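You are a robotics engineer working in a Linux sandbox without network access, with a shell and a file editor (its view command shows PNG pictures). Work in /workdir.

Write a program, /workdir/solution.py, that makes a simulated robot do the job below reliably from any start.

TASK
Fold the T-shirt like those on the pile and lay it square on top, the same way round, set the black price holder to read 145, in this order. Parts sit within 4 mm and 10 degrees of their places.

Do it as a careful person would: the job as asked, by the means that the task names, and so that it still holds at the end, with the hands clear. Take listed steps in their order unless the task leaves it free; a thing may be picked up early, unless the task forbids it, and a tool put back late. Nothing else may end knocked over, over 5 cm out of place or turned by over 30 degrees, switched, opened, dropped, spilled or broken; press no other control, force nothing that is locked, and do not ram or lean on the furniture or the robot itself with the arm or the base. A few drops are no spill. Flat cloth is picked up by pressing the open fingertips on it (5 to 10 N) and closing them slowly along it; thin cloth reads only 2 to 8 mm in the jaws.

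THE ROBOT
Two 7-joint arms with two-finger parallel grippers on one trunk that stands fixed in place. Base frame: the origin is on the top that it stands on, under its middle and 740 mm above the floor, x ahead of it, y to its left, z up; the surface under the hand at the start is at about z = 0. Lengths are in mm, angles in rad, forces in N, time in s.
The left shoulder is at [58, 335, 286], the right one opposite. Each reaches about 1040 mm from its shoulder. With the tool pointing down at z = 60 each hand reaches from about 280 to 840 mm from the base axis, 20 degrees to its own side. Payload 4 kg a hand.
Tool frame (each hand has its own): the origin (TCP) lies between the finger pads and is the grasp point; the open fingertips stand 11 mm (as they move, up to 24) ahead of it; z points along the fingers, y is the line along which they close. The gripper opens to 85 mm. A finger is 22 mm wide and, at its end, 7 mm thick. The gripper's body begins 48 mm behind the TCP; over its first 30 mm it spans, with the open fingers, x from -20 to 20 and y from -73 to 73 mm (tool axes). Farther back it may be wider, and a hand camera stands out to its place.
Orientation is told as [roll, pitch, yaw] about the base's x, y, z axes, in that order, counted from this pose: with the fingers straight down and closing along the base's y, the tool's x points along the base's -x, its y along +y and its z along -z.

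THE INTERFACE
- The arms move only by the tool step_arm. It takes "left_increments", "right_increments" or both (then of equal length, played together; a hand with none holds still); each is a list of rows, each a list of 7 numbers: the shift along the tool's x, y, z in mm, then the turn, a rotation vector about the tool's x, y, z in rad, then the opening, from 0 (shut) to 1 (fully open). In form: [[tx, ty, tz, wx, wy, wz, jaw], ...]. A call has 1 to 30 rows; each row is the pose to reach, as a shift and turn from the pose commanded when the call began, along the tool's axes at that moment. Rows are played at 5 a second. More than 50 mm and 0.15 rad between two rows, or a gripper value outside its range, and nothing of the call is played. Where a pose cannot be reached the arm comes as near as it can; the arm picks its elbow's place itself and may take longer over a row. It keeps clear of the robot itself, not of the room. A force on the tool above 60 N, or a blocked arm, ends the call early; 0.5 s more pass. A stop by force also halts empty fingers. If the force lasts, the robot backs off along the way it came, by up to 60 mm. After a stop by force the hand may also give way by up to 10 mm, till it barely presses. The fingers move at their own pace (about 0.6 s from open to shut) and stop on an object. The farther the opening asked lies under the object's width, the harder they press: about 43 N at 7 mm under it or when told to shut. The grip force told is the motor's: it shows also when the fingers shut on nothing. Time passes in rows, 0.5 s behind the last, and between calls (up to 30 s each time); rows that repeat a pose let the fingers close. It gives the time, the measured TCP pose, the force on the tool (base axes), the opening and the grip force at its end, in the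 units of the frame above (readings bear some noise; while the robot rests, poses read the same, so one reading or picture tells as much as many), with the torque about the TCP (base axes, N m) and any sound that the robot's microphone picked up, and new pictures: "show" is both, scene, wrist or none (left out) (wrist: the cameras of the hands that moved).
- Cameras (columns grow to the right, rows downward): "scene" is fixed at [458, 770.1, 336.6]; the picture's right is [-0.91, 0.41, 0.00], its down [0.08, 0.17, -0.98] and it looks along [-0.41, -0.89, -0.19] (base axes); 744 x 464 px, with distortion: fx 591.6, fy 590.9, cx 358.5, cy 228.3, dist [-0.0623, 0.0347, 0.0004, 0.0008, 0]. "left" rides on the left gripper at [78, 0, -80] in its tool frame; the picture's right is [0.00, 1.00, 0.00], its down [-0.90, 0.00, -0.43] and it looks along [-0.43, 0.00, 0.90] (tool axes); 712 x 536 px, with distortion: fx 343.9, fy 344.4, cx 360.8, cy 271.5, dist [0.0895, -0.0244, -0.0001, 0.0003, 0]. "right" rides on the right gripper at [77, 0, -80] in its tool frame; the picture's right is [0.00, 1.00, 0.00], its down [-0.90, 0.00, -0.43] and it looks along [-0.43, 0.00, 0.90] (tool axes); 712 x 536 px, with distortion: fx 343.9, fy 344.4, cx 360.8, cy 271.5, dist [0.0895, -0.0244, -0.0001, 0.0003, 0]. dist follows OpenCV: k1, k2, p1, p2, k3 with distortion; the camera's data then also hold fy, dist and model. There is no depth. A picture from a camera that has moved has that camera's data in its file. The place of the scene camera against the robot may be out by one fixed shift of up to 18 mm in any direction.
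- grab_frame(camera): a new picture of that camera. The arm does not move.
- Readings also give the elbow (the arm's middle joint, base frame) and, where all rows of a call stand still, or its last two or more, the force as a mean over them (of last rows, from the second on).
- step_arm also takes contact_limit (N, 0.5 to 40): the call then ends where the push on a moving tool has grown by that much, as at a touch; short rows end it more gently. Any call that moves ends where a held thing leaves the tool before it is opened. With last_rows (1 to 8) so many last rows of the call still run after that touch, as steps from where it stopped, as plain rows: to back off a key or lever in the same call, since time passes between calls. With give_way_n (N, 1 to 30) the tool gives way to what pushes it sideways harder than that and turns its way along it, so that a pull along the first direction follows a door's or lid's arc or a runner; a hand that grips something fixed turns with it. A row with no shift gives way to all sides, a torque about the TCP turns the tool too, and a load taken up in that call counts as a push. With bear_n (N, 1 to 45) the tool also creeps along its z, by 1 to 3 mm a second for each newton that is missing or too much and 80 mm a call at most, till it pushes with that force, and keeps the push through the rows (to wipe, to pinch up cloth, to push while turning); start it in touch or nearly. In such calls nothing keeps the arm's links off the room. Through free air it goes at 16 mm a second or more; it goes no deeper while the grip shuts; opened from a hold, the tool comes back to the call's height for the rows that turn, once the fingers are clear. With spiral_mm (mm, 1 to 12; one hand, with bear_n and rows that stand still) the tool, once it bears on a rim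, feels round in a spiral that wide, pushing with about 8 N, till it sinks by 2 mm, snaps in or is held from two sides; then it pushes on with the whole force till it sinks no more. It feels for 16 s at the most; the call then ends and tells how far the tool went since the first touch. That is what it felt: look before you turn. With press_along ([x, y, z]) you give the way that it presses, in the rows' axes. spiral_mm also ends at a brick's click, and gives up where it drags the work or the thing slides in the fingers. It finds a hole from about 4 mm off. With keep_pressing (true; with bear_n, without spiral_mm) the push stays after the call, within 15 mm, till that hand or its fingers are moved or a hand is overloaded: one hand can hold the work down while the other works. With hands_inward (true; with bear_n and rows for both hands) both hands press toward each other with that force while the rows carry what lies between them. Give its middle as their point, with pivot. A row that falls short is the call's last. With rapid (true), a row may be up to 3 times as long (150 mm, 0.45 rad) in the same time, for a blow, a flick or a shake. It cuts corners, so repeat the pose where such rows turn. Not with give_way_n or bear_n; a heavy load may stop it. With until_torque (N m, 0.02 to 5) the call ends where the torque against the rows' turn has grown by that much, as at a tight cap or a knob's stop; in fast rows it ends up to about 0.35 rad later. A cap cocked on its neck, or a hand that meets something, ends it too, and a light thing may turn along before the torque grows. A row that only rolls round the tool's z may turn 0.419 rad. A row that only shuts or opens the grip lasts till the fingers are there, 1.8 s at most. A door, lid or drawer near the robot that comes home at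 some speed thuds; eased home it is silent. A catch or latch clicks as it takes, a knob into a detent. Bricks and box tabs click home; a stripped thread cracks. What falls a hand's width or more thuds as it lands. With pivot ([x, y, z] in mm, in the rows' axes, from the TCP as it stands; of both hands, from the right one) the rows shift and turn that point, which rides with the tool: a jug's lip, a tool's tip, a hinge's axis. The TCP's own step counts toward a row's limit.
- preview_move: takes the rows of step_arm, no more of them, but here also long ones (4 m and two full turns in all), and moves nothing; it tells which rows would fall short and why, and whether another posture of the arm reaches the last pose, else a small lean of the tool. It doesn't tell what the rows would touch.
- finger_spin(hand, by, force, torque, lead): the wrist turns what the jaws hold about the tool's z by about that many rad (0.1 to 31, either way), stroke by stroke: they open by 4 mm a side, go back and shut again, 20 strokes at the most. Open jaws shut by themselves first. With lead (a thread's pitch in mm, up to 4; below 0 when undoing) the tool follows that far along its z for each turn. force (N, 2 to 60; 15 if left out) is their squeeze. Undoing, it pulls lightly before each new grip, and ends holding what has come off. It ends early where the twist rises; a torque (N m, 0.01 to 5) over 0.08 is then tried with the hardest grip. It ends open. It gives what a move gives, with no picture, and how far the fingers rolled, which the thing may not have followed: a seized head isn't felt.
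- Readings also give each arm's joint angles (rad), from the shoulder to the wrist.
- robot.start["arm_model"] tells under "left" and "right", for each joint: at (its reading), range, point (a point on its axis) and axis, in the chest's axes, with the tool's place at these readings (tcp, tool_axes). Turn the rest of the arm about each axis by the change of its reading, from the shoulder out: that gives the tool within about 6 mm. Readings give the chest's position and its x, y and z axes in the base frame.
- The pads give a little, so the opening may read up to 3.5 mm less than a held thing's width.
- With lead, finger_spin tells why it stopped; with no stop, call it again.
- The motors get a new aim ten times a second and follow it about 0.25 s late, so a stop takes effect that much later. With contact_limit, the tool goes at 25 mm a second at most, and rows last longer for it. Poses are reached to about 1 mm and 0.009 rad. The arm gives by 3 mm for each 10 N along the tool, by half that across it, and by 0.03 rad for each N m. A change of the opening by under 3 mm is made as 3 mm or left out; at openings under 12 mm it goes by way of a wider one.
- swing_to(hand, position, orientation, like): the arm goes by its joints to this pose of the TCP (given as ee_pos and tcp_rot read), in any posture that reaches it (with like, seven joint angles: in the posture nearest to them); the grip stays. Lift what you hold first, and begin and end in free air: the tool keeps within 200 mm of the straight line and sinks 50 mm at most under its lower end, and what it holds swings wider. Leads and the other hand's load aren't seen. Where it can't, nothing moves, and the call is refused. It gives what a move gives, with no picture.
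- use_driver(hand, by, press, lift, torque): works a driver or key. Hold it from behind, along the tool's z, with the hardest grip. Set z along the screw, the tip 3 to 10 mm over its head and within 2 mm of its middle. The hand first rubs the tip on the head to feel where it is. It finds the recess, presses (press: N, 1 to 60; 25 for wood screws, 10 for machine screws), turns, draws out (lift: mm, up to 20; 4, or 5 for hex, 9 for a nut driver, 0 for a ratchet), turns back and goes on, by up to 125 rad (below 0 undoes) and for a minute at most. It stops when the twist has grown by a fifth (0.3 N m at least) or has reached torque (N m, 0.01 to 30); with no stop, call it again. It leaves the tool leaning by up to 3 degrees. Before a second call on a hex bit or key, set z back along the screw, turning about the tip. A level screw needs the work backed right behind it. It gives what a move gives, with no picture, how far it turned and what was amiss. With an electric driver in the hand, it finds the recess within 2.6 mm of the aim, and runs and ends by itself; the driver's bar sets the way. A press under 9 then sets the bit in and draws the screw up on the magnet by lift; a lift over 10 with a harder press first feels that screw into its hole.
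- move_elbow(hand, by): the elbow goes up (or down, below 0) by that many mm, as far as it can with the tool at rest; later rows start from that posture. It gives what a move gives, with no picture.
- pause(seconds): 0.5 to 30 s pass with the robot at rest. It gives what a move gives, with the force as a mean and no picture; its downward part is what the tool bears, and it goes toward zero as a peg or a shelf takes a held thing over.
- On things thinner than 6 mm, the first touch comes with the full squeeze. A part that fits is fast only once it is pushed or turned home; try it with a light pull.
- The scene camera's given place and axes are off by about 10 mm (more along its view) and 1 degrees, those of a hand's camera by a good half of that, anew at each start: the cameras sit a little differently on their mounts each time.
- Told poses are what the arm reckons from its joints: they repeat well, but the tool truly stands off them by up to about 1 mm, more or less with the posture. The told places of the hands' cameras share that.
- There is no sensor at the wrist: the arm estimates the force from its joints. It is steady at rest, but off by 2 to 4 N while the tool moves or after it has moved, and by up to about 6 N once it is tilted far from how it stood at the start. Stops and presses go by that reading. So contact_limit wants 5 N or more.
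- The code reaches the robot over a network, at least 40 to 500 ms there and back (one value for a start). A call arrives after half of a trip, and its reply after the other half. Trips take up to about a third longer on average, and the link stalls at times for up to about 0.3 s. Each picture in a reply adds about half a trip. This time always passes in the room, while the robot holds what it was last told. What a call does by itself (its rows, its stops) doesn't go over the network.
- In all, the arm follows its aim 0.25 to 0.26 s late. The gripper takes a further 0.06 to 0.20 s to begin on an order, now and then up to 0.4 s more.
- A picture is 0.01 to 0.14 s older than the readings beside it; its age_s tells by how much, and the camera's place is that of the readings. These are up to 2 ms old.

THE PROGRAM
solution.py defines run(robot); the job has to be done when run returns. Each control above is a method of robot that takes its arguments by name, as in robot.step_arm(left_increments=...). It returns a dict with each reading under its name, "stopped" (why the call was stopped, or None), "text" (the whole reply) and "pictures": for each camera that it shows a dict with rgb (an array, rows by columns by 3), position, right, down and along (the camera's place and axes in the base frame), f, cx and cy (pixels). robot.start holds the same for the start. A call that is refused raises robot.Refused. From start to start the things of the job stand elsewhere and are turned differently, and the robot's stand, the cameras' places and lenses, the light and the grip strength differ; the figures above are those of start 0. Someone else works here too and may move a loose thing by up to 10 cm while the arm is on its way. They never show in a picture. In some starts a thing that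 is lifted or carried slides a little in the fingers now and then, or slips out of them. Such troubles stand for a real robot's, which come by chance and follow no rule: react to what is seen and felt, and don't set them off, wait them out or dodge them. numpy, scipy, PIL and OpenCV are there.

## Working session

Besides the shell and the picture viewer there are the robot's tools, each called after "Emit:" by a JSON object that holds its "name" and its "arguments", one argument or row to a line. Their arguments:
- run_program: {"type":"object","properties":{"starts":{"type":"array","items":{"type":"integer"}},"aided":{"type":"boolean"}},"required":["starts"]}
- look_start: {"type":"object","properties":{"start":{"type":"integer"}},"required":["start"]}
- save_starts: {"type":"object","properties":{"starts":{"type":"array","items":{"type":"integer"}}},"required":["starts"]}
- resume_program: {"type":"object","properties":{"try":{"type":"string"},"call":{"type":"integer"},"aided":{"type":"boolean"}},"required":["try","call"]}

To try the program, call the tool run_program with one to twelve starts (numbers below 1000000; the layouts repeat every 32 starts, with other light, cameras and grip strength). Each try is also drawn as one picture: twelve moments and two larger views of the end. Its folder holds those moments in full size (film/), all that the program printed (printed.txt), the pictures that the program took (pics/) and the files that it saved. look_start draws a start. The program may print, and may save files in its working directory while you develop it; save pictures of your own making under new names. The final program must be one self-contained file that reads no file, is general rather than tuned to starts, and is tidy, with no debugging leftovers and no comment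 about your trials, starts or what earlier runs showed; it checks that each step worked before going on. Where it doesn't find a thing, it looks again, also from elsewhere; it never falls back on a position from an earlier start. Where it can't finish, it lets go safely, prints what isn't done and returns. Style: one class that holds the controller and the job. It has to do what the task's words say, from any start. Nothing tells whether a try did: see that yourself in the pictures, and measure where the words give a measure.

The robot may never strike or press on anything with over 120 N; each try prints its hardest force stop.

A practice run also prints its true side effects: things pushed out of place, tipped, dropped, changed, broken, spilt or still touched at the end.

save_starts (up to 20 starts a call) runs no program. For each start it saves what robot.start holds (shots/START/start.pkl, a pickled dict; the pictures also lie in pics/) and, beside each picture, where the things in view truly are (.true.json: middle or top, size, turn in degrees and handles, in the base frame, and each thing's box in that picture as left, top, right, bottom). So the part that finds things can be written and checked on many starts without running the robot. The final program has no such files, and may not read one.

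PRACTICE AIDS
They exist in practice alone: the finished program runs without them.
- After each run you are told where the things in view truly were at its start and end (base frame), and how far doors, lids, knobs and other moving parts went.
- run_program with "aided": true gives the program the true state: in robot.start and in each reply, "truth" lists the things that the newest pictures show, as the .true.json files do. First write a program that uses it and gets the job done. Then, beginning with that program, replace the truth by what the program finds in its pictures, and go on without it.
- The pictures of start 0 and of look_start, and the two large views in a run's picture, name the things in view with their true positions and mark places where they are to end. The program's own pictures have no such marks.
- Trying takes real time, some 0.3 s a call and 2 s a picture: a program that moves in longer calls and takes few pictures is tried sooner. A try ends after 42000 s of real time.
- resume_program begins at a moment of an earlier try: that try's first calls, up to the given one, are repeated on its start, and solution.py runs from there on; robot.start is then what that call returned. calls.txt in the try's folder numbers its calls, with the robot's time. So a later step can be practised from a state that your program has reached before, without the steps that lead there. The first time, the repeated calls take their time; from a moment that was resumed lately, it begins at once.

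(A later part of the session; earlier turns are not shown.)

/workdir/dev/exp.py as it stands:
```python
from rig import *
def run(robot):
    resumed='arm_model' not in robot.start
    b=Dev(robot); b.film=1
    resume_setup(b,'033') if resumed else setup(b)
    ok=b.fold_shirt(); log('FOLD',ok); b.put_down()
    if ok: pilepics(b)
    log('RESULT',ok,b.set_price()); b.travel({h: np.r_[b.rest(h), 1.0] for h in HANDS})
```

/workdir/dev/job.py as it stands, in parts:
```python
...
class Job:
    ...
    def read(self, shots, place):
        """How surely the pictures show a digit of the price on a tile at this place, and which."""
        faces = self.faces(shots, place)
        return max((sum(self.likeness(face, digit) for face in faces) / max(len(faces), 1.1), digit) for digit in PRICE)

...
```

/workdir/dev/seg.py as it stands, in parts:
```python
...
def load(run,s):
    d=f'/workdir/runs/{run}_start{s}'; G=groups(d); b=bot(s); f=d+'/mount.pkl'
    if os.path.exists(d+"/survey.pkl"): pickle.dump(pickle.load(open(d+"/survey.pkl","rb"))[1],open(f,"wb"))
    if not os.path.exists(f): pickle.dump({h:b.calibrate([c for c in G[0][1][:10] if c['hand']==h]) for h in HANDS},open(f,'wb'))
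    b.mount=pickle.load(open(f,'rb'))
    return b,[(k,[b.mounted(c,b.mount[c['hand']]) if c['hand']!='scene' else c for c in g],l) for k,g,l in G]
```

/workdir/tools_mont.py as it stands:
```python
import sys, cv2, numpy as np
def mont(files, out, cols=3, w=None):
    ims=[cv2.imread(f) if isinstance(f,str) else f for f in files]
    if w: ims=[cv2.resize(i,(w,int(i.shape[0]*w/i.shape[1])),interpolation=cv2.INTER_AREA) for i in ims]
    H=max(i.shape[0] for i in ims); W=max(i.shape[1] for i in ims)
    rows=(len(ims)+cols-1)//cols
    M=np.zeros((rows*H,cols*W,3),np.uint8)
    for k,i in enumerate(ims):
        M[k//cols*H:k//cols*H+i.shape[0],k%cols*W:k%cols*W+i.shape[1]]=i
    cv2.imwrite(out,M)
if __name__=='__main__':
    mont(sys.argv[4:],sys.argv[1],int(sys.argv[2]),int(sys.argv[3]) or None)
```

View /workdir/view/a.jpg

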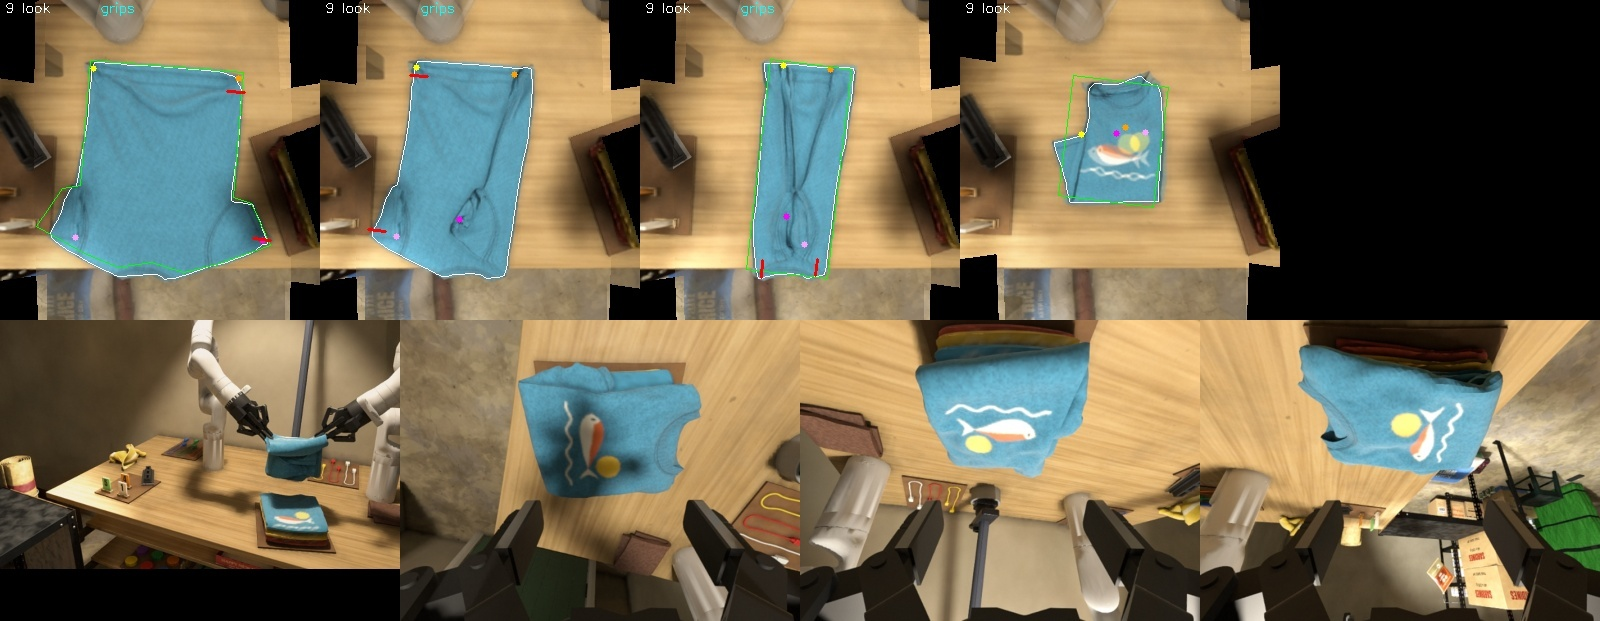

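```bash
cd /workdir && sed -n '/^STRIP/,/^PACKET/p' runs/045_start9/log.txt | cut -c1-330; sed -n '/^DO grips/,$p' runs/039_start9/log.txt | head -16 | cut -c1-260; python3 - <<'E'
import pickle,glob,cv2,re
from tools_mont import mont
L=open('runs/045_start9/log.txt').read(); j=L.index('PACKET')
N=re.findall(r'\[(\d+)\] grab.* (\w+)$',L[:j],re.M)[-4:]
mont([cv2.resize(pickle.load(open(f'runs/045_start9/m{int(n):03d}_{c}.pkl','rb'))[0]['rgb'][30:330,160:560,::-1],None,fx=2,fy=2) for n,c in N],'view/b.jpg',2,720)
E
```

```text
STRIP (array([ 358.78, -252.48,   -0.11]), array([211.21,  81.72]), np.float64(0.962777474743735), np.float64(13.914235485945426))
DO grips
pick cost 5.0 worst 0.4 l [1.42,-0.08,-0.08] [1.42,-0.08,-0.04] [1.38,-0.08,-0.13] [1.34,-0.1,-0.47] [1.3,-0.09,-0.5] [1.26,-0.01,-0.39] [1.22,0.03,-0.36] [1.16,-0.04,-0.28] [1.12,-0.05,-0.21] ; r [-1.71,-0.0,0.0] [-1.71,-0.0,0.0] [-1.73,-0.0,0.03] [-1.75,-0.02,0.2
[45] step t=207.7 T=286 l[554,-217,80][1.42,-0.08,-0.08]F[-1,0,-1]g34.1 r[558,-325,79][-1.7,0.0,-0.01]F[-2,1,3]g33.5  
[46] step t=209.6 T=296 l[555,-216,7][1.42,-0.08,-0.04]F[-2,-1,0]g34.1 r[559,-326,8][-1.7,0.0,0.0]F[1,0,2]g33.5  
[47] step t=211.8 T=318 l[556,-218,4][1.42,-0.08,-0.04]F[-3,1,8]g34.4 r[560,-326,3][-1.7,-0.0,-0.0]F[0,1,8]g34.1  
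[48] step t=214.4 T=350 l[556,-219,5][1.41,-0.08,-0.04]F[-2,0,8]g3.7 r[560,-325,4][-1.71,0.0,0.0]F[0,2,7]g0.3  
[49] step t=215.4 T=365 r[558,-326,77][-1.71,-0.0,0.0]F[0,2,0]g34.4  
[50] step t=216.6 T=382 r[550,-326,8][-1.71,0.0,-0.0]F[-1,0,1]g34.4  
[51] step t=218.8 T=418 r[550,-326,3][-1.71,0.0,-0.0]F[-3,0,8]g34.7  
[52] step t=221.4 T=469 r[552,-326,5][-1.71,0.01,0.0]F[-1,-2,8]g2.5  
[53] step t=227.8 T=574 l[216,-178,19][1.13,0.06,-0.17]F[-2,-2,-2]g3.1 r[219,-287,24][-1.85,0.12,-0.25]F[-1,1,3]g1.9  
[54] step t=229.0 T=587 l[216,-178,19][1.13,0.06,-0.17]F[-2,-1,-2]g34.4 r[219,-287,24][-1.85,0.12,-0.25]F[-1,1,3]g34.1  
[55] step t=230.4 T=598 l[196,-175,99][1.08,-0.13,-0.26]F[0,-1,-1]g34.4 r[199,-286,104][-2.02,0.27,-0.11]F[-1,1,-1]g34.1  
[56] step t=232.8 T=609 l[345,-114,400][1.57,-0.12,0.0]F[-2,-1,-2]g85.2 r[345,-372,400][-1.57,-0.12,-0.0]F[0,2,1]g85.2  
[57] grab t=None T=610  left
[58] grab t=None T=610  right
PACKET (array([ 303.69, -262.45,    3.02]), array([120.88,  95.53]), np.float64(0.8614895608442381), np.float64(23.057679913452077), np.True_)
DO grips
pick cost 5.0 worst 0.4 l [-1.68,0.11,0.06] [-1.68,0.1,0.04] [-1.66,0.11,0.11] [-1.64,0.17,0.45] [-1.62,0.15,0.45] [-1.6,0.13,0.4] [-1.57,0.16,0.38] [-1.51,0.22,0.41] [-1.42,0.12,0.38] ; r [-1.74,-0.03,0.0] [-1.74,-0.03,0.0] [-1.76,-0.03,0.03] [-1.79,-0.03,0.2
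[4] step t=176.6 T=19 l[555,-213,81][-1.68,0.11,0.07]F[-1,0,-2]g34.4 r[539,-359,80][-1.73,-0.03,-0.0]F[0,0,1]g34.4  
[5] step t=178.5 T=30 l[555,-212,8][-1.67,0.1,0.03]F[0,-1,0]g34.4 r[540,-359,8][-1.74,-0.03,0.0]F[1,0,2]g34.4  
[6] step t=180.7 T=52 l[557,-213,4][-1.67,0.11,0.03]F[-2,1,8]g34.7 r[540,-359,4][-1.74,-0.03,0.0]F[0,2,8]g34.4  
[7] step t=187.8 T=151 l[556,-214,5][-1.67,0.11,0.04]F[-3,0,8]g8.4 r[541,-359,4][-1.75,-0.03,0.01]F[1,1,8]g1.9  
[8] step t=193.8 T=223 l[246,-166,21][-1.4,0.17,0.34]F[0,-2,0]g3.7 r[229,-317,24][-1.73,0.06,-0.25]F[2,2,3]g0.3  
[9] step t=195.0 T=236 l[246,-166,20][-1.4,0.17,0.34]F[-1,-2,-2]g34.4 r[229,-317,24][-1.73,0.06,-0.25]F[1,2,3]g34.4  
[10] step t=196.8 T=248 l[227,-163,99][-1.39,0.21,0.38]F[0,1,-2]g34.4 r[210,-313,104][-1.73,0.1,-0.22]F[-1,1,3]g34.4  
[11] step t=203.3 T=252 l[334,-118,326][0.83,-0.04,0.09]F[-2,-1,-1]g85.2 r[370,-364,401][-1.57,-0.12,0.0]F[0,-1,-2]g85.2  
[12] step t=205.4 T=254 l[370,-103,400][1.57,-0.11,0.0]F[0,-2,-1]g85.2 r[371,-363,399][-1.57,-0.12,0.0]F[0,-1,-2]g85.2  
[13] grab t=None T=255  left
[14] grab t=None T=256  right
own [[263, -263, 7], [249, -195, 12], [328, -240, 12], [331, -282, 14]] neck [227.0, -224.0, 2.0] open 0.26 top 39.0 corners [[238, -324, 10], [437, -309, 12], [421, -144, 16], [218, -152, 20]]
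BOX [ 328.3  -229.54    3.21] [102.34  89.94]
[15] step t=212.3 T=260 l[391,389,328][1.57,0.0,0.0]F[-2,-2,0]g85.2 r[328,-229,247][0.26,-0.46,-0.11]F[-1,0,2]g85.2  
```

View /workdir/view/b.jpg

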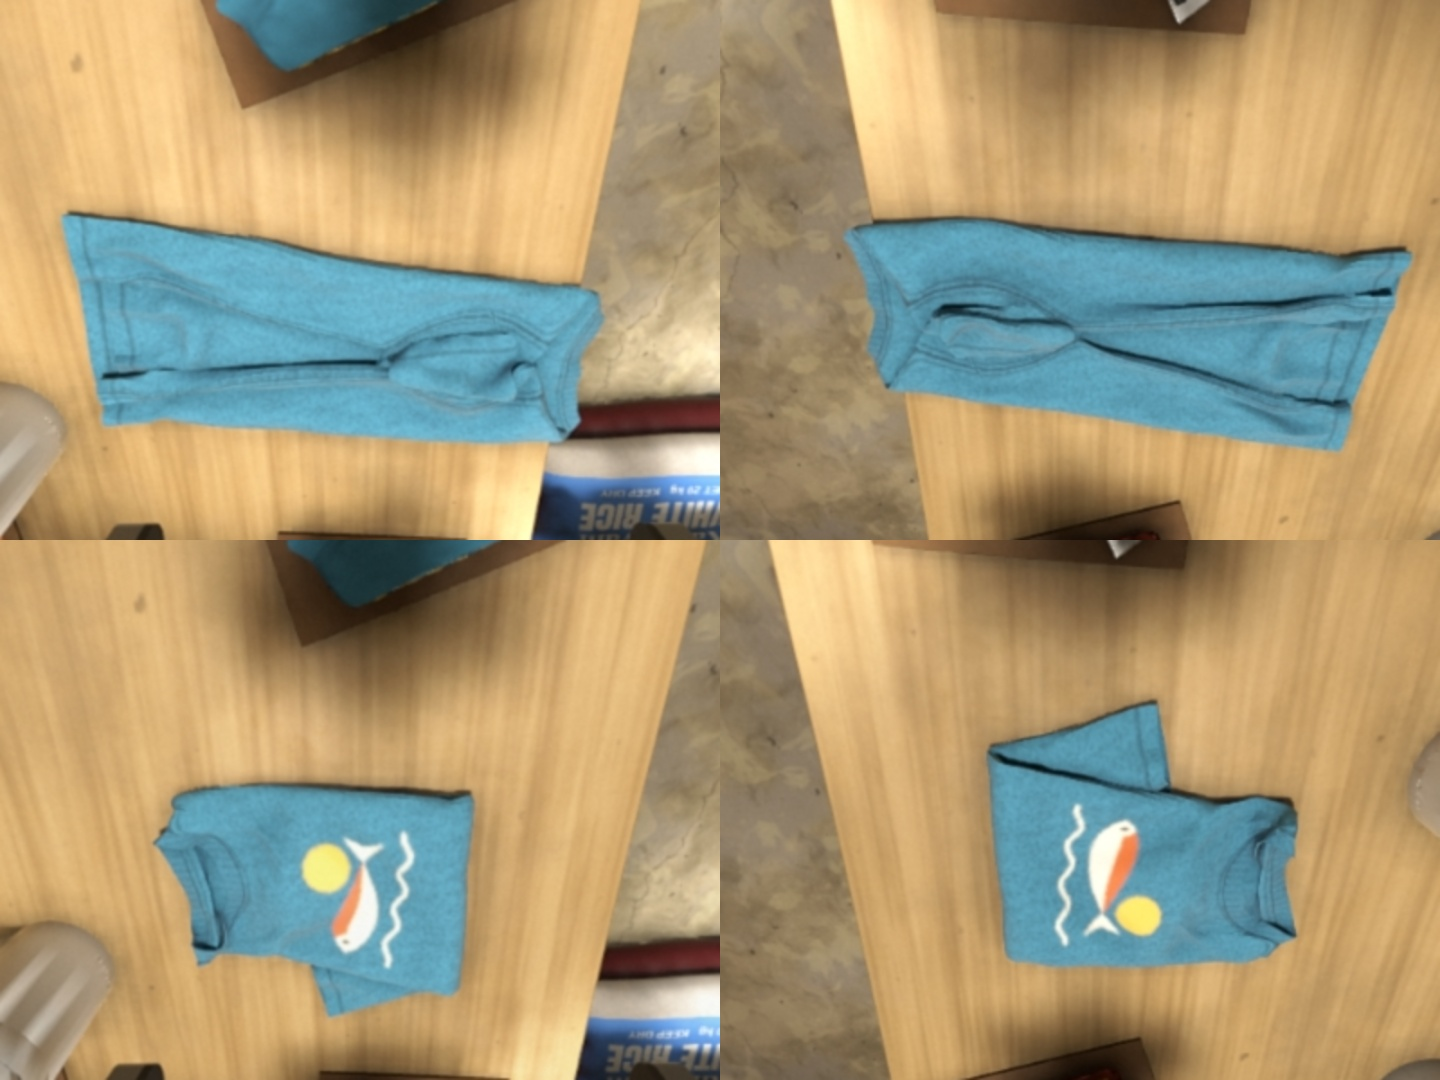

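```bash
cd /workdir && wc -l dev/job.py dev/rig.py dev/exp.py && sed -n 1,420p dev/job.py
```

```text
 1255 dev/job.py
  111 dev/rig.py
    8 dev/exp.py
 1374 total
"""Folds a T-shirt onto its pile, then sets a price holder to 145."""
import itertools

import cv2
import numpy as np
from scipy.spatial.transform import Rotation

HANDS = ("left", "right")
OTHER = {"left": "right", "right": "left"}
SIDE = {"left": 1.0, "right": -1.0}
UP = np.array([0.0, 0.0, 1.0])

# The arm, in mm. The hand is a set of balls: place from the shut fingertips in tool axes, and radius.
TIP = 24.0
UPPER_ARM, FOREARM, WRIST = 420.8, 314.4, 309.5
HAND_BALLS = np.array([[0, 0, -275, 46], [0, 0, -215, 46], [0, 0, -160, 46], [0, 0, -115, 40],
                       [78, 28, -115, 24], [78, -28, -115, 24], [0, 44, -88, 24], [0, -44, -88, 24], [0, 28, -48, 17], [0, -28, -48, 17],
                       [0, 20, -14, 12], [0, -20, -14, 12]], float)
RADII = np.r_[np.full(9, 50.0), HAND_BALLS[:, 3]]
CAMERA, SIGHT = np.array([78.0, 0.0, -104.0]), np.array([-0.28, 0.0, 0.96])
SURVEY = {"left": [[380, 200, 380, -1.57, 0, 0], [350, 130, 300, -0.6, -0.1, 0.3], [430, 100, 340, 0, 0, 0],
                   [400, 100, 300, 0.8, 0.35, 0], [350, 120, 380, 1.57, 0, -0.1]],
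          "right": [[330, -330, 400, -1.57, 0, 0.15], [330, -400, 300, -0.6, -0.1, -0.3], [430, -480, 340, 0, 0, 0],
                    [400, -420, 300, 0.8, 0.35, 0], [380, -400, 380, 1.57, 0, 0]]}
CELL = 2.0
GRID = np.stack(np.meshgrid(np.arange(-80, 780, CELL), np.arange(-820, 820, CELL), indexing="ij"), -1)

# Half of the flat shirt's outline, from the middle of its hem; half the sides of a folded one, and the pile's top.
HALF_SHIRT = np.array([[0, 153], [250, 153], [260, 190], [340, 235], [385, 135], [408, 65], [392, 0]], float)
SHIRT = np.r_[HALF_SHIRT, HALF_SHIRT[-2::-1] * [1, -1]]
FOLDED, PILE_TOP = np.array([114.5, 94.5]), 66.0
# The least shares of the sleeves, shoulders, collar and body that have to lie in place before folding.
FLAT = np.array([0.1, 0.1, 0.5, 0.5, 0.9, 0.86])
# The side creases' distance from the middle, and how far from the cross fold the packet is held.
CREASE, CLAMP = 98.0, 68.0

PRICE = "145"
PITCH, SLOT_DEPTH, TILE_HEIGHT, TILE_TOP, TILE_GRIP = 48.0, 16.0, 58.0, 64.0, 26.0


def unit(v):
    v = np.asarray(v, float)
    return v / np.maximum(np.linalg.norm(v, axis=-1, keepdims=True), 1e-9)


def bearing(v):
    return np.arctan2(v[..., 1], v[..., 0])


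def heading(angle):
    return np.stack([np.cos(angle), np.sin(angle)], -1)


def across(v):
    return np.stack([-v[..., 1], v[..., 0]], -1)


def wrap(angle):
    return (angle + np.pi) % (2 * np.pi) - np.pi


def axes(pose):
    """Tool axes (as columns) of poses [x, y, z, yaw, lean, side lean].

    x, y, z is the point between the shut fingertips and yaw the side on which the camera
    stands. The fingers point down, leaning toward the camera's side and to the left of it.
    """
    pose = np.asarray(pose, float)
    flat = pose.reshape(-1, pose.shape[-1])
    zero = np.zeros(len(flat))
    turn = Rotation.from_rotvec(np.c_[zero, zero, flat[:, 3]]) * Rotation.from_rotvec(np.c_[flat[:, 5], -flat[:, 4], zero])
    return (turn.as_matrix() * [1, -1, -1]).reshape(pose.shape[:-1] + (3, 3))


def as_pose(tip, turn, about):
    """The pose with these tool axes whose yaw lies nearest to about."""
    z = turn[:, 2]
    lean = unit(z[:2]) * np.arccos(np.clip(-z[2], -1, 1))
    yaw = about + wrap(bearing(Rotation.from_rotvec([-lean[1], lean[0], 0]).apply(turn[:, 0])) - about)
    return np.r_[tip, yaw, lean @ heading(yaw), lean @ heading(yaw + np.pi / 2)]


def frames(places):
    """Axes (as columns) of things at places [x, y, z, yaw, pitch, roll]."""
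    return Rotation.from_euler("ZYX", np.array(places)[..., 3:6]).as_matrix()


def raised(flat, z):
    return np.concatenate([flat, np.broadcast_to(z, flat.shape[:-1])[..., None]], -1)


def placed(points, place):
    """Flat points of a thing at [x, y, turn], in the base frame."""
    points = np.asarray(points, float)
    return place[:2] + points[..., :1] * heading(place[2]) + points[..., 1:2] * across(heading(place[2]))


def local(points, place):
    off = np.asarray(points, float)[..., :2] - place[:2]
    return np.stack([off @ heading(place[2]), off @ across(heading(place[2]))], -1)


def is_blue(rgb):
    r, g, b = np.moveaxis(rgb.astype(np.float32), -1, 0)
    return (b > 1.25 * r + 4) & (g > 1.15 * r + 2) & (b < 1.75 * g + 4) & (g < 1.3 * b)


def patches(mask, least):
    """The mask's patches of at least so many square mm, filled, the largest first."""
    outlines = cv2.findContours(cv2.morphologyEx(mask.astype(np.uint8), cv2.MORPH_OPEN, np.ones((3, 3))), cv2.RETR_EXTERNAL, cv2.CHAIN_APPROX_NONE)[0]
    outlines = sorted((o for o in outlines if cv2.contourArea(o) * CELL ** 2 > least), key=cv2.contourArea, reverse=True)
    return [cv2.drawContours(np.zeros(mask.shape, np.uint8), [o], 0, 1, -1) > 0 for o in outlines]


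def ring(hx, hy, z, x=0.0):
    corners = np.array([[x - hx, -hy, z], [x + hx, -hy, z], [x + hx, hy, z], [x - hx, hy, z]], float)
    return np.stack([corners, np.roll(corners, -1, 0)], 1)


# Edges of the holder and of a tile, from the middle of their tops. A digit reads along x and faces -y.
HOLDER = np.concatenate([ring(78, 25, -23), ring(78, 25, -23), ring(75, 16, -18), ring(72, 10.5, 0)]
                        + [ring(19.6, 4.2, 0, x) for x in (-PITCH, 0, PITCH)])
TILE = np.concatenate([ring(18, 3, 0), ring(18, 3, 0), np.stack([ring(18, 3, 0)[:, 0], ring(18, 3, -38)[:, 0]], 1)])


def joined(*wishes):
    return {hand: [wish for part in wishes for wish in part[hand]] for hand in wishes[0]}


def aim(point, z, turn=0.0, lean=(0.0, 0.0), free=(0.3, 0.6, 0.5)):
    """A wish for the planner: the fingertips' place, the turn of the yaw since the wish before, the
    lean in base axes, and how freely (rad) yaw, lean and side lean may differ from these."""
    return np.r_[point[:2], z, turn, lean, free]


def note(*a):
    pass


class Job:
    def __init__(self, robot):
        self.robot = robot
        self.now = robot.start
        chest = np.array(robot.start["chest position"], float)
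        model = robot.start["arm_model"]
        self.shoulder = {h: chest + [*model[h]["point"][0][:2], model[h]["point"][1][2]] for h in HANDS}
        self.jaw = {h: 1.0 for h in HANDS}
        self.mount = {h: np.zeros(6) for h in HANDS}
        self.boxes = {"stand": (chest[0] - 40, chest[1], 0.0, 95, 75, 700)}

    # ------------------------------------------------------------------ moving

    def call(self, control, **arguments):
        reply = getattr(self.robot, control)(**arguments)
        if "left_ee_pos" in reply:
            self.now = reply
        return reply

    def tool(self, hand):
        turn = Rotation.from_euler("xyz", self.now[hand + "_tcp_rot"]).as_matrix() * [-1, 1, -1]
        return np.array(self.now[hand + "_ee_pos"], float), turn

    def pose(self, hand):
        tcp, turn = self.tool(hand)
        joints = self.now[hand + "_joint angles"]
        about = -SIDE[hand] * (joints[0] + joints[2] * np.cos(joints[1]) + joints[6] + joints[4] * np.cos(joints[5]))
        return as_pose(tcp + TIP * turn[:, 2], turn, about)

    def rows(self, hand, track):
        tcp, turn = self.tool(hand)
        goal = axes(track)
        shift = (track[:, :3] - TIP * goal[:, :, 2] - tcp) @ turn
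        return np.c_[shift, Rotation.from_matrix(turn.T @ goal).as_rotvec(), track[:, 6]].tolist()

    def move(self, *ways, speed=210.0, **options):
        """Moves through ways, each a dict from hand to pose, with the opening as a seventh number."""
        hands = [h for h in HANDS if any(h in way for way in ways)]
        at = {h: np.r_[self.pose(h), self.jaw[h]] for h in hands}
        track = {h: [] for h in hands}
        for way in ways:
            goal = {h: np.r_[way.get(h, ()), at[h][len(way.get(h, ())):]] for h in hands}
            count = 1
            for h in hands:
                change = goal[h] - at[h]
                turn = abs(change[3]) + np.linalg.norm(change[4:6])
                count = max(count, int(np.ceil(5 * max(np.linalg.norm(change[:3]) / speed, turn / 0.62))))
            for h in hands:
                track[h].extend(np.linspace(at[h], goal[h], count + 1)[1:])
            at = goal
        for first in range(0, len(track[hands[0]]), 30):
            part = {h: np.array(track[h][first:first + 30]) for h in hands}
            reply = self.call("step_arm", **{h + "_increments": self.rows(h, part[h]) for h in hands}, **options)
            self.jaw.update({h: part[h][-1, 6] for h in hands})
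            if reply["stopped"] or "out of reach" in reply["text"]:
                return False
        return True

    def grip(self, hands, opening, **options):
        return self.move({h: np.r_[self.pose(h), opening] for h in hands}, **options)

    # ------------------------------------------------------------------ planning

    def posture(self, hand, poses):
        """Elbow, wrist and tool axes with the elbow up, and how far the arm is stretched, bent and rolled."""
        turn = axes(poses)
        shoulder = self.shoulder[hand]
        wrist = poses[..., :3] - (WRIST + TIP) * turn[..., 2]
        span = np.linalg.norm(wrist - shoulder, axis=-1, keepdims=True)
        along = (wrist - shoulder) / span
        part = np.minimum((span ** 2 + UPPER_ARM ** 2 - FOREARM ** 2) / (2 * span), UPPER_ARM - 1)
        elbow = shoulder + along * part + unit(UP - along * along[..., 2:]) * np.sqrt(UPPER_ARM ** 2 - part ** 2)
        forearm = np.einsum("...i,...ij->...j", unit(wrist - elbow), turn)
        about = poses[..., 3] - bearing(wrist - shoulder)
        roll = about + wrap(bearing(forearm) - about)
        return elbow, wrist, turn, span[..., 0], np.arccos(np.clip(forearm[..., 2], -1, 1)), roll

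    def strain(self, poses):
        """By how much (mm) both arms' poses leave their reach or come too near to anything; zero is good."""
        found, balls = [], {}
        boxes = np.array(list(self.boxes.values()), float)
        for hand in HANDS:
            elbow, wrist, turn, span, bend, roll = self.posture(hand, poses[hand])
            shoulder, elbow, wrist = self.shoulder[hand], elbow[..., None, :], wrist[..., None, :]
            tool = poses[hand][..., None, :3] + np.einsum("...ij,kj->...ki", turn, HAND_BALLS[:, :3])
            balls[hand] = np.concatenate([shoulder + (elbow - shoulder) * np.linspace(0, 1, 5)[:, None],
                                          elbow + (wrist - elbow) * np.linspace(0.25, 1, 4)[:, None], tool], -2)
            found.append(np.stack([262 - span, span - 712, 200 * (bend - 1.93), 200 * (0.25 - bend), 200 * (abs(roll) - 2.7),
                                   150 - np.linalg.norm(wrist[..., 0, :2] - shoulder[:2], axis=-1)], -1))
            found.append((HAND_BALLS[:, 3] + 6 - tool[..., 2])[..., :-2])
            for column in self.shoulder.values():
                off = tool - column
                off[..., 2] = np.maximum(off[..., 2], 0)
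                found.append(HAND_BALLS[:, 3] + 66 - np.linalg.norm(off, axis=-1))
            off = tool[..., None, :2] - boxes[:, :2]
            out = np.stack([abs((off * heading(boxes[:, 2])).sum(-1)) - boxes[:, 3],
                            abs((off * across(heading(boxes[:, 2]))).sum(-1)) - boxes[:, 4], tool[..., 2:] - boxes[:, 5]], -1)
            distance = np.linalg.norm(np.maximum(out, 0), axis=-1) + np.minimum(out.max(-1), 0)
            found.append(HAND_BALLS[:, 3] + 8 - distance.min(-1))
        apart = np.linalg.norm(balls["left"][..., None, :] - balls["right"][..., None, :, :], axis=-1) - RADII - RADII[:, None]
        found.append(25 - apart.min(-1))
        return np.maximum(np.concatenate(found, -1), 0)

    def strain_of(self, hand, poses):
        """The worst strain in each of one hand's poses, with the other hand where it is."""
        return self.strain({hand: poses, OTHER[hand]: np.broadcast_to(self.pose(OTHER[hand]), poses.shape)}).max(-1)

    def lean_to_reach(self, hand, points):
        """The least lean, straight from or to the shoulder, that brings each point within the arm's reach."""
        off, tilt = points[:, :3] - self.shoulder[hand], np.linspace(-1.3, 1.3, 27)[:, None]
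        out = np.linalg.norm(off[:, :2], axis=1) - (WRIST + TIP) * np.sin(tilt)
        span = np.hypot(out, off[:, 2] + (WRIST + TIP) * np.cos(tilt))
        return unit(off[:, :2]) * tilt[(20 * abs(tilt) + np.max([0 * out, 265 - span, span - 710, 150 - out], 0)).argmin(0)]

    def plan(self, wishes, yaws=None):
        """Chooses the tool orientations for lists of wishes (see aim), one list a hand.

        A hand in yaws starts afresh at its first wish, with that yaw or the opposite one; any other goes on
        from where it is. Returns the cost, the worst strain and the ways.
        """
        yaws = yaws or {}
        hands = list(wishes)
        wish = np.array([wishes[h] for h in hands], float)
        here = {h: self.pose(h) for h in HANDS}
        starts = []
        for hand, first in zip(hands, wish[:, 0]):
            ahead = bearing(first[:3] - self.shoulder[hand])
            options = [here[hand][3]]
            if hand in yaws:
                options = ahead + wrap(2 * (yaws[hand] - ahead)) / 2 + np.array([-np.pi, 0, np.pi])
                options = options[np.argsort(abs(options + wish[hands.index(hand), :, 3].sum() / 2 - ahead))[:2]]
            starts.append(options)

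        def poses_of(x, start):
            change = x.reshape(len(x), len(hands), -1, 3) * wish[..., 6:]
            yaw = np.array(start)[:, None] + np.cumsum(wish[..., 3] + change[..., 0], -1)
            lean = np.stack([(wish[..., 4:6] * heading(yaw)).sum(-1), (wish[..., 4:6] * across(heading(yaw))).sum(-1)], -1)
            place = np.broadcast_to(wish[..., :3], yaw.shape + (3,))
            return np.concatenate([place, yaw[..., None], lean + change[..., 1:]], -1)

        def residuals(x, start):
            ways = poses_of(x, start)
            poses = {}
            for hand in HANDS:
                way = ways[:, hands.index(hand)] if hand in hands else np.broadcast_to(here[hand], ways[:, 0].shape)
                before = way[:, :1] if hand in yaws else np.broadcast_to(here[hand], way[:, :1].shape)
                poses[hand] = np.concatenate([way, (way + np.concatenate([before, way[:, :-1]], 1)) / 2], 1)
            smooth = np.diff(ways[..., 4:], axis=2).reshape(len(x), -1)
            return np.c_[x, smooth, self.strain(poses).reshape(len(x), -1) / 3]

        best, reaching = None, np.array([self.lean_to_reach(h, points) for h, points in zip(hands, wish)])
        for start in itertools.product(*starts):
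            facing = heading(np.array(start)[:, None] + np.cumsum(wish[..., 3], -1))
            x = np.stack([0 * facing[..., 0], (reaching * facing).sum(-1), (reaching * across(facing)).sum(-1)], -1)
            x = np.clip(x / wish[..., 6:], -2, 2).ravel()
            for _ in range(30):
                r = residuals(x + np.r_[np.zeros((1, len(x))), 1e-3 * np.eye(len(x))], start)
                slope = (r[1:] - r[0]) / 1e-3
                steps = np.array([np.linalg.solve(slope @ slope.T + damping * np.eye(len(x)), slope @ r[0]) for damping in (0, 10, 100, 1e3, 1e4)])
                steps /= np.maximum(1, 2.5 * abs(steps * wish[..., 6:].ravel()).max(1, keepdims=True))
                trials = x - np.concatenate([steps, 0.3 * steps, 0.1 * steps, 0 * steps[:1]])
                costs = (residuals(trials, start) ** 2).sum(1)
                x = trials[costs.argmin()]
                if costs.min() > 0.997 * costs[-1] - 0.01:
                    break
            if best is None or costs.min() < best[0]:
                worst = 3 * residuals(x[None], start)[0, len(x) + 2 * wish[:, 1:, 0].size:].max()
                best = costs.min(), worst, [dict(zip(hands, way)) for way in poses_of(x[None], start)[0].swapaxes(0, 1)]
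        return best

    def swing(self, hand, pose):
        """Goes by the joints to a pose, into the posture with the elbow up."""
        elbow, wrist, turn, _, bend, roll = self.posture(hand, pose)
        upper, forearm = unit(elbow - self.shoulder[hand]), unit(wrist - elbow)
        normal = unit(np.cross(upper, forearm))
        outward = heading(bearing(wrist - self.shoulder[hand]))
        like = [-SIDE[hand] * bearing(outward), np.arctan2(upper[:2] @ outward, upper[2]), 0, np.arccos(upper @ forearm),
                SIDE[hand] * np.arctan2(turn[:, 2] @ normal, turn[:, 2] @ np.cross(normal, forearm)), bend, -SIDE[hand] * roll]
        try:
            self.call("swing_to", hand=hand, position=(pose[:3] - TIP * turn[:, 2]).tolist(), like=[float(q) for q in like],
                      orientation=Rotation.from_matrix(turn * [-1, 1, -1]).as_euler("xyz").tolist())
        except self.robot.Refused:
            return False
        return True

    def travel(self, goal):
        """Takes empty hands to poses through free air, and leaves their elbows up."""
        here = {h: self.pose(h) for h in HANDS}
        there = {h: goal.get(h, here[h])[:6] for h in HANDS}
        routes = [[there]] + [[{**here, h: there[h]}, there] for h in HANDS]
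        for first, second in (HANDS, HANDS[::-1]):
            aside = np.r_[self.shoulder[first][:2] + [330, SIDE[first] * 60], 330, (here[first][3] + there[first][3]) / 2, 0, 0]
            routes.append([{first: aside, second: here[second]}, {first: aside, second: there[second]}, there])

        def cost(route):
            track = {h: np.concatenate([np.linspace(a[h], b[h], 9) for a, b in zip([here] + route, route)]) for h in HANDS}
            return self.strain(track).max() + 2 * len(route)

        above = {h: there[h] + [0, 0, max(0, 170 - there[h][2]), 0, 0, 0] for h in HANDS}
        routes += [[{h: above[h] if way[h] is there[h] else way[h] for h in HANDS} for way in route] + [there] for route in routes]
        route = min(routes, key=cost)
        if not self.move(*[{h: np.r_[way[h], goal.get(h, here[h])[6:]] for h in HANDS} for way in route]):
            for hand in goal:
                self.swing(hand, there[hand])
        for hand in goal:
            if np.linalg.norm(self.posture(hand, self.pose(hand))[0] - self.now[hand + "_elbow"]) > 70:
                self.swing(hand, there[hand])

    # ------------------------------------------------------------------ cloth

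    def holds(self, hands):
        return all(self.jaw[h] == 0 and self.now[h + "_finger_gap"] > 1.4 for h in hands)

    def pinch(self, way, opening):
        """Presses the open fingertips on cloth at the poses in way and shuts them slowly."""
        near = {h: np.r_[p[:3] - 8 * axes(p)[:, 2], p[3:6], opening] for h, p in way.items()}
        self.move({h: p + [0, 0, 22, 0, 0, 0, 0] for h, p in near.items()}, near)
        self.move(*[{h: self.pose(h) for h in way}] * 8, bear_n=8)
        self.move(*[{h: np.r_[self.pose(h), share * opening] for h in way} for share in (0.75, 0.5, 0.25, 0, 0)], bear_n=8)

    def plan_pick(self, grips, onward):
        """Plans pinches at grips (for each hand, a point and the way into the cloth) and the wishes after them."""
        wishes = {h: [aim(point, 80), aim(point, 0, free=(0.05, 0.6, 0.05)), *onward[h]] for h, (point, inward) in grips.items()}
        return self.plan(wishes, {h: bearing(inward) + np.pi / 2 for h, (_, inward) in grips.items()})

    def pick(self, grips, onward, opening=0.4):
        """Pinches the cloth at grips, a little farther in where the jaws come up empty."""
        plan = self.plan_pick(grips, onward)
        note("pick", plan)
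        if plan[1] > 30:
            return False
        hover, down = plan[2][:2]
        self.travel({h: np.r_[pose, opening] for h, pose in hover.items()})
        for deeper in (0, 9, 20):
            empty = [h for h in grips if not self.holds([h])]
            if empty:
                if deeper:
                    self.move({h: np.r_[hover[h], opening] for h in empty})
                self.pinch({h: down[h] + np.r_[deeper * grips[h][1], 0, 0, 0, 0] for h in empty}, opening)
        return self.holds(grips)

    def carry(self, wishes, **options):
        plan = self.plan(wishes)
        note("carry", plan)
        self.move(*plan[2], **options)
        return self.holds(wishes)

    def drop(self, hands=HANDS):
        """Opens those of the hands that are shut and takes them up."""
        shut = [h for h in hands if self.jaw[h] == 0]
        if shut:
            self.grip(shut, 0.4)
            self.carry({h: [aim(self.pose(h), self.pose(h)[2] + 90)] for h in shut})

    def put_down(self):
        """Lowers whatever cloth is still held onto the lane, and lets go."""
        holding = [h for h in HANDS if self.holds([h]) and self.pose(h)[2] > 130]
        self.drop([h for h in HANDS if not self.holds([h])])
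        if len(holding) == 1:
            self.stand_by(OTHER[holding[0]])
        if holding:
            self.carry({h: [aim([x, self.lane + SIDE[h] * (120 * len(holding) - 120)], z) for x, z in ((400, self.pose(h)[2]), (330, 110))] for h in holding})
        self.drop()

    def clearance(self, point):
        """The lowest height at which fingertips pass over the things near a point."""
        return max([0] + [box[5] + 30 for box in self.boxes.values() if box[5] < 200 and (abs(local(point, np.array(box[:3]))) - box[3:5]).max() < 28])

    def pair(self, middle, turn, span, z, change=0.0):
        """Wishes for both hands, span apart round middle; turn is that of the line between them, from the y axis."""
        points = {h: middle + SIDE[h] * span / 2 * across(heading(turn)) for h in HANDS}
        return {h: [aim(point, max(z, self.clearance(point)), change)] for h, point in points.items()}

    def span(self):
        return np.linalg.norm(self.pose("left")[:3] - self.pose("right")[:3])

    def hoist(self, points, turn, z):
        """Wishes that take the cloth up from two points till it hangs over the lane, not quite taut."""
        left, right = points["left"][:2], points["right"][:2]
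        span, middle = np.linalg.norm(left - right) - 20, np.array([400, self.lane])
        change = turn - wrap(bearing(left - right) - np.pi / 2)
```

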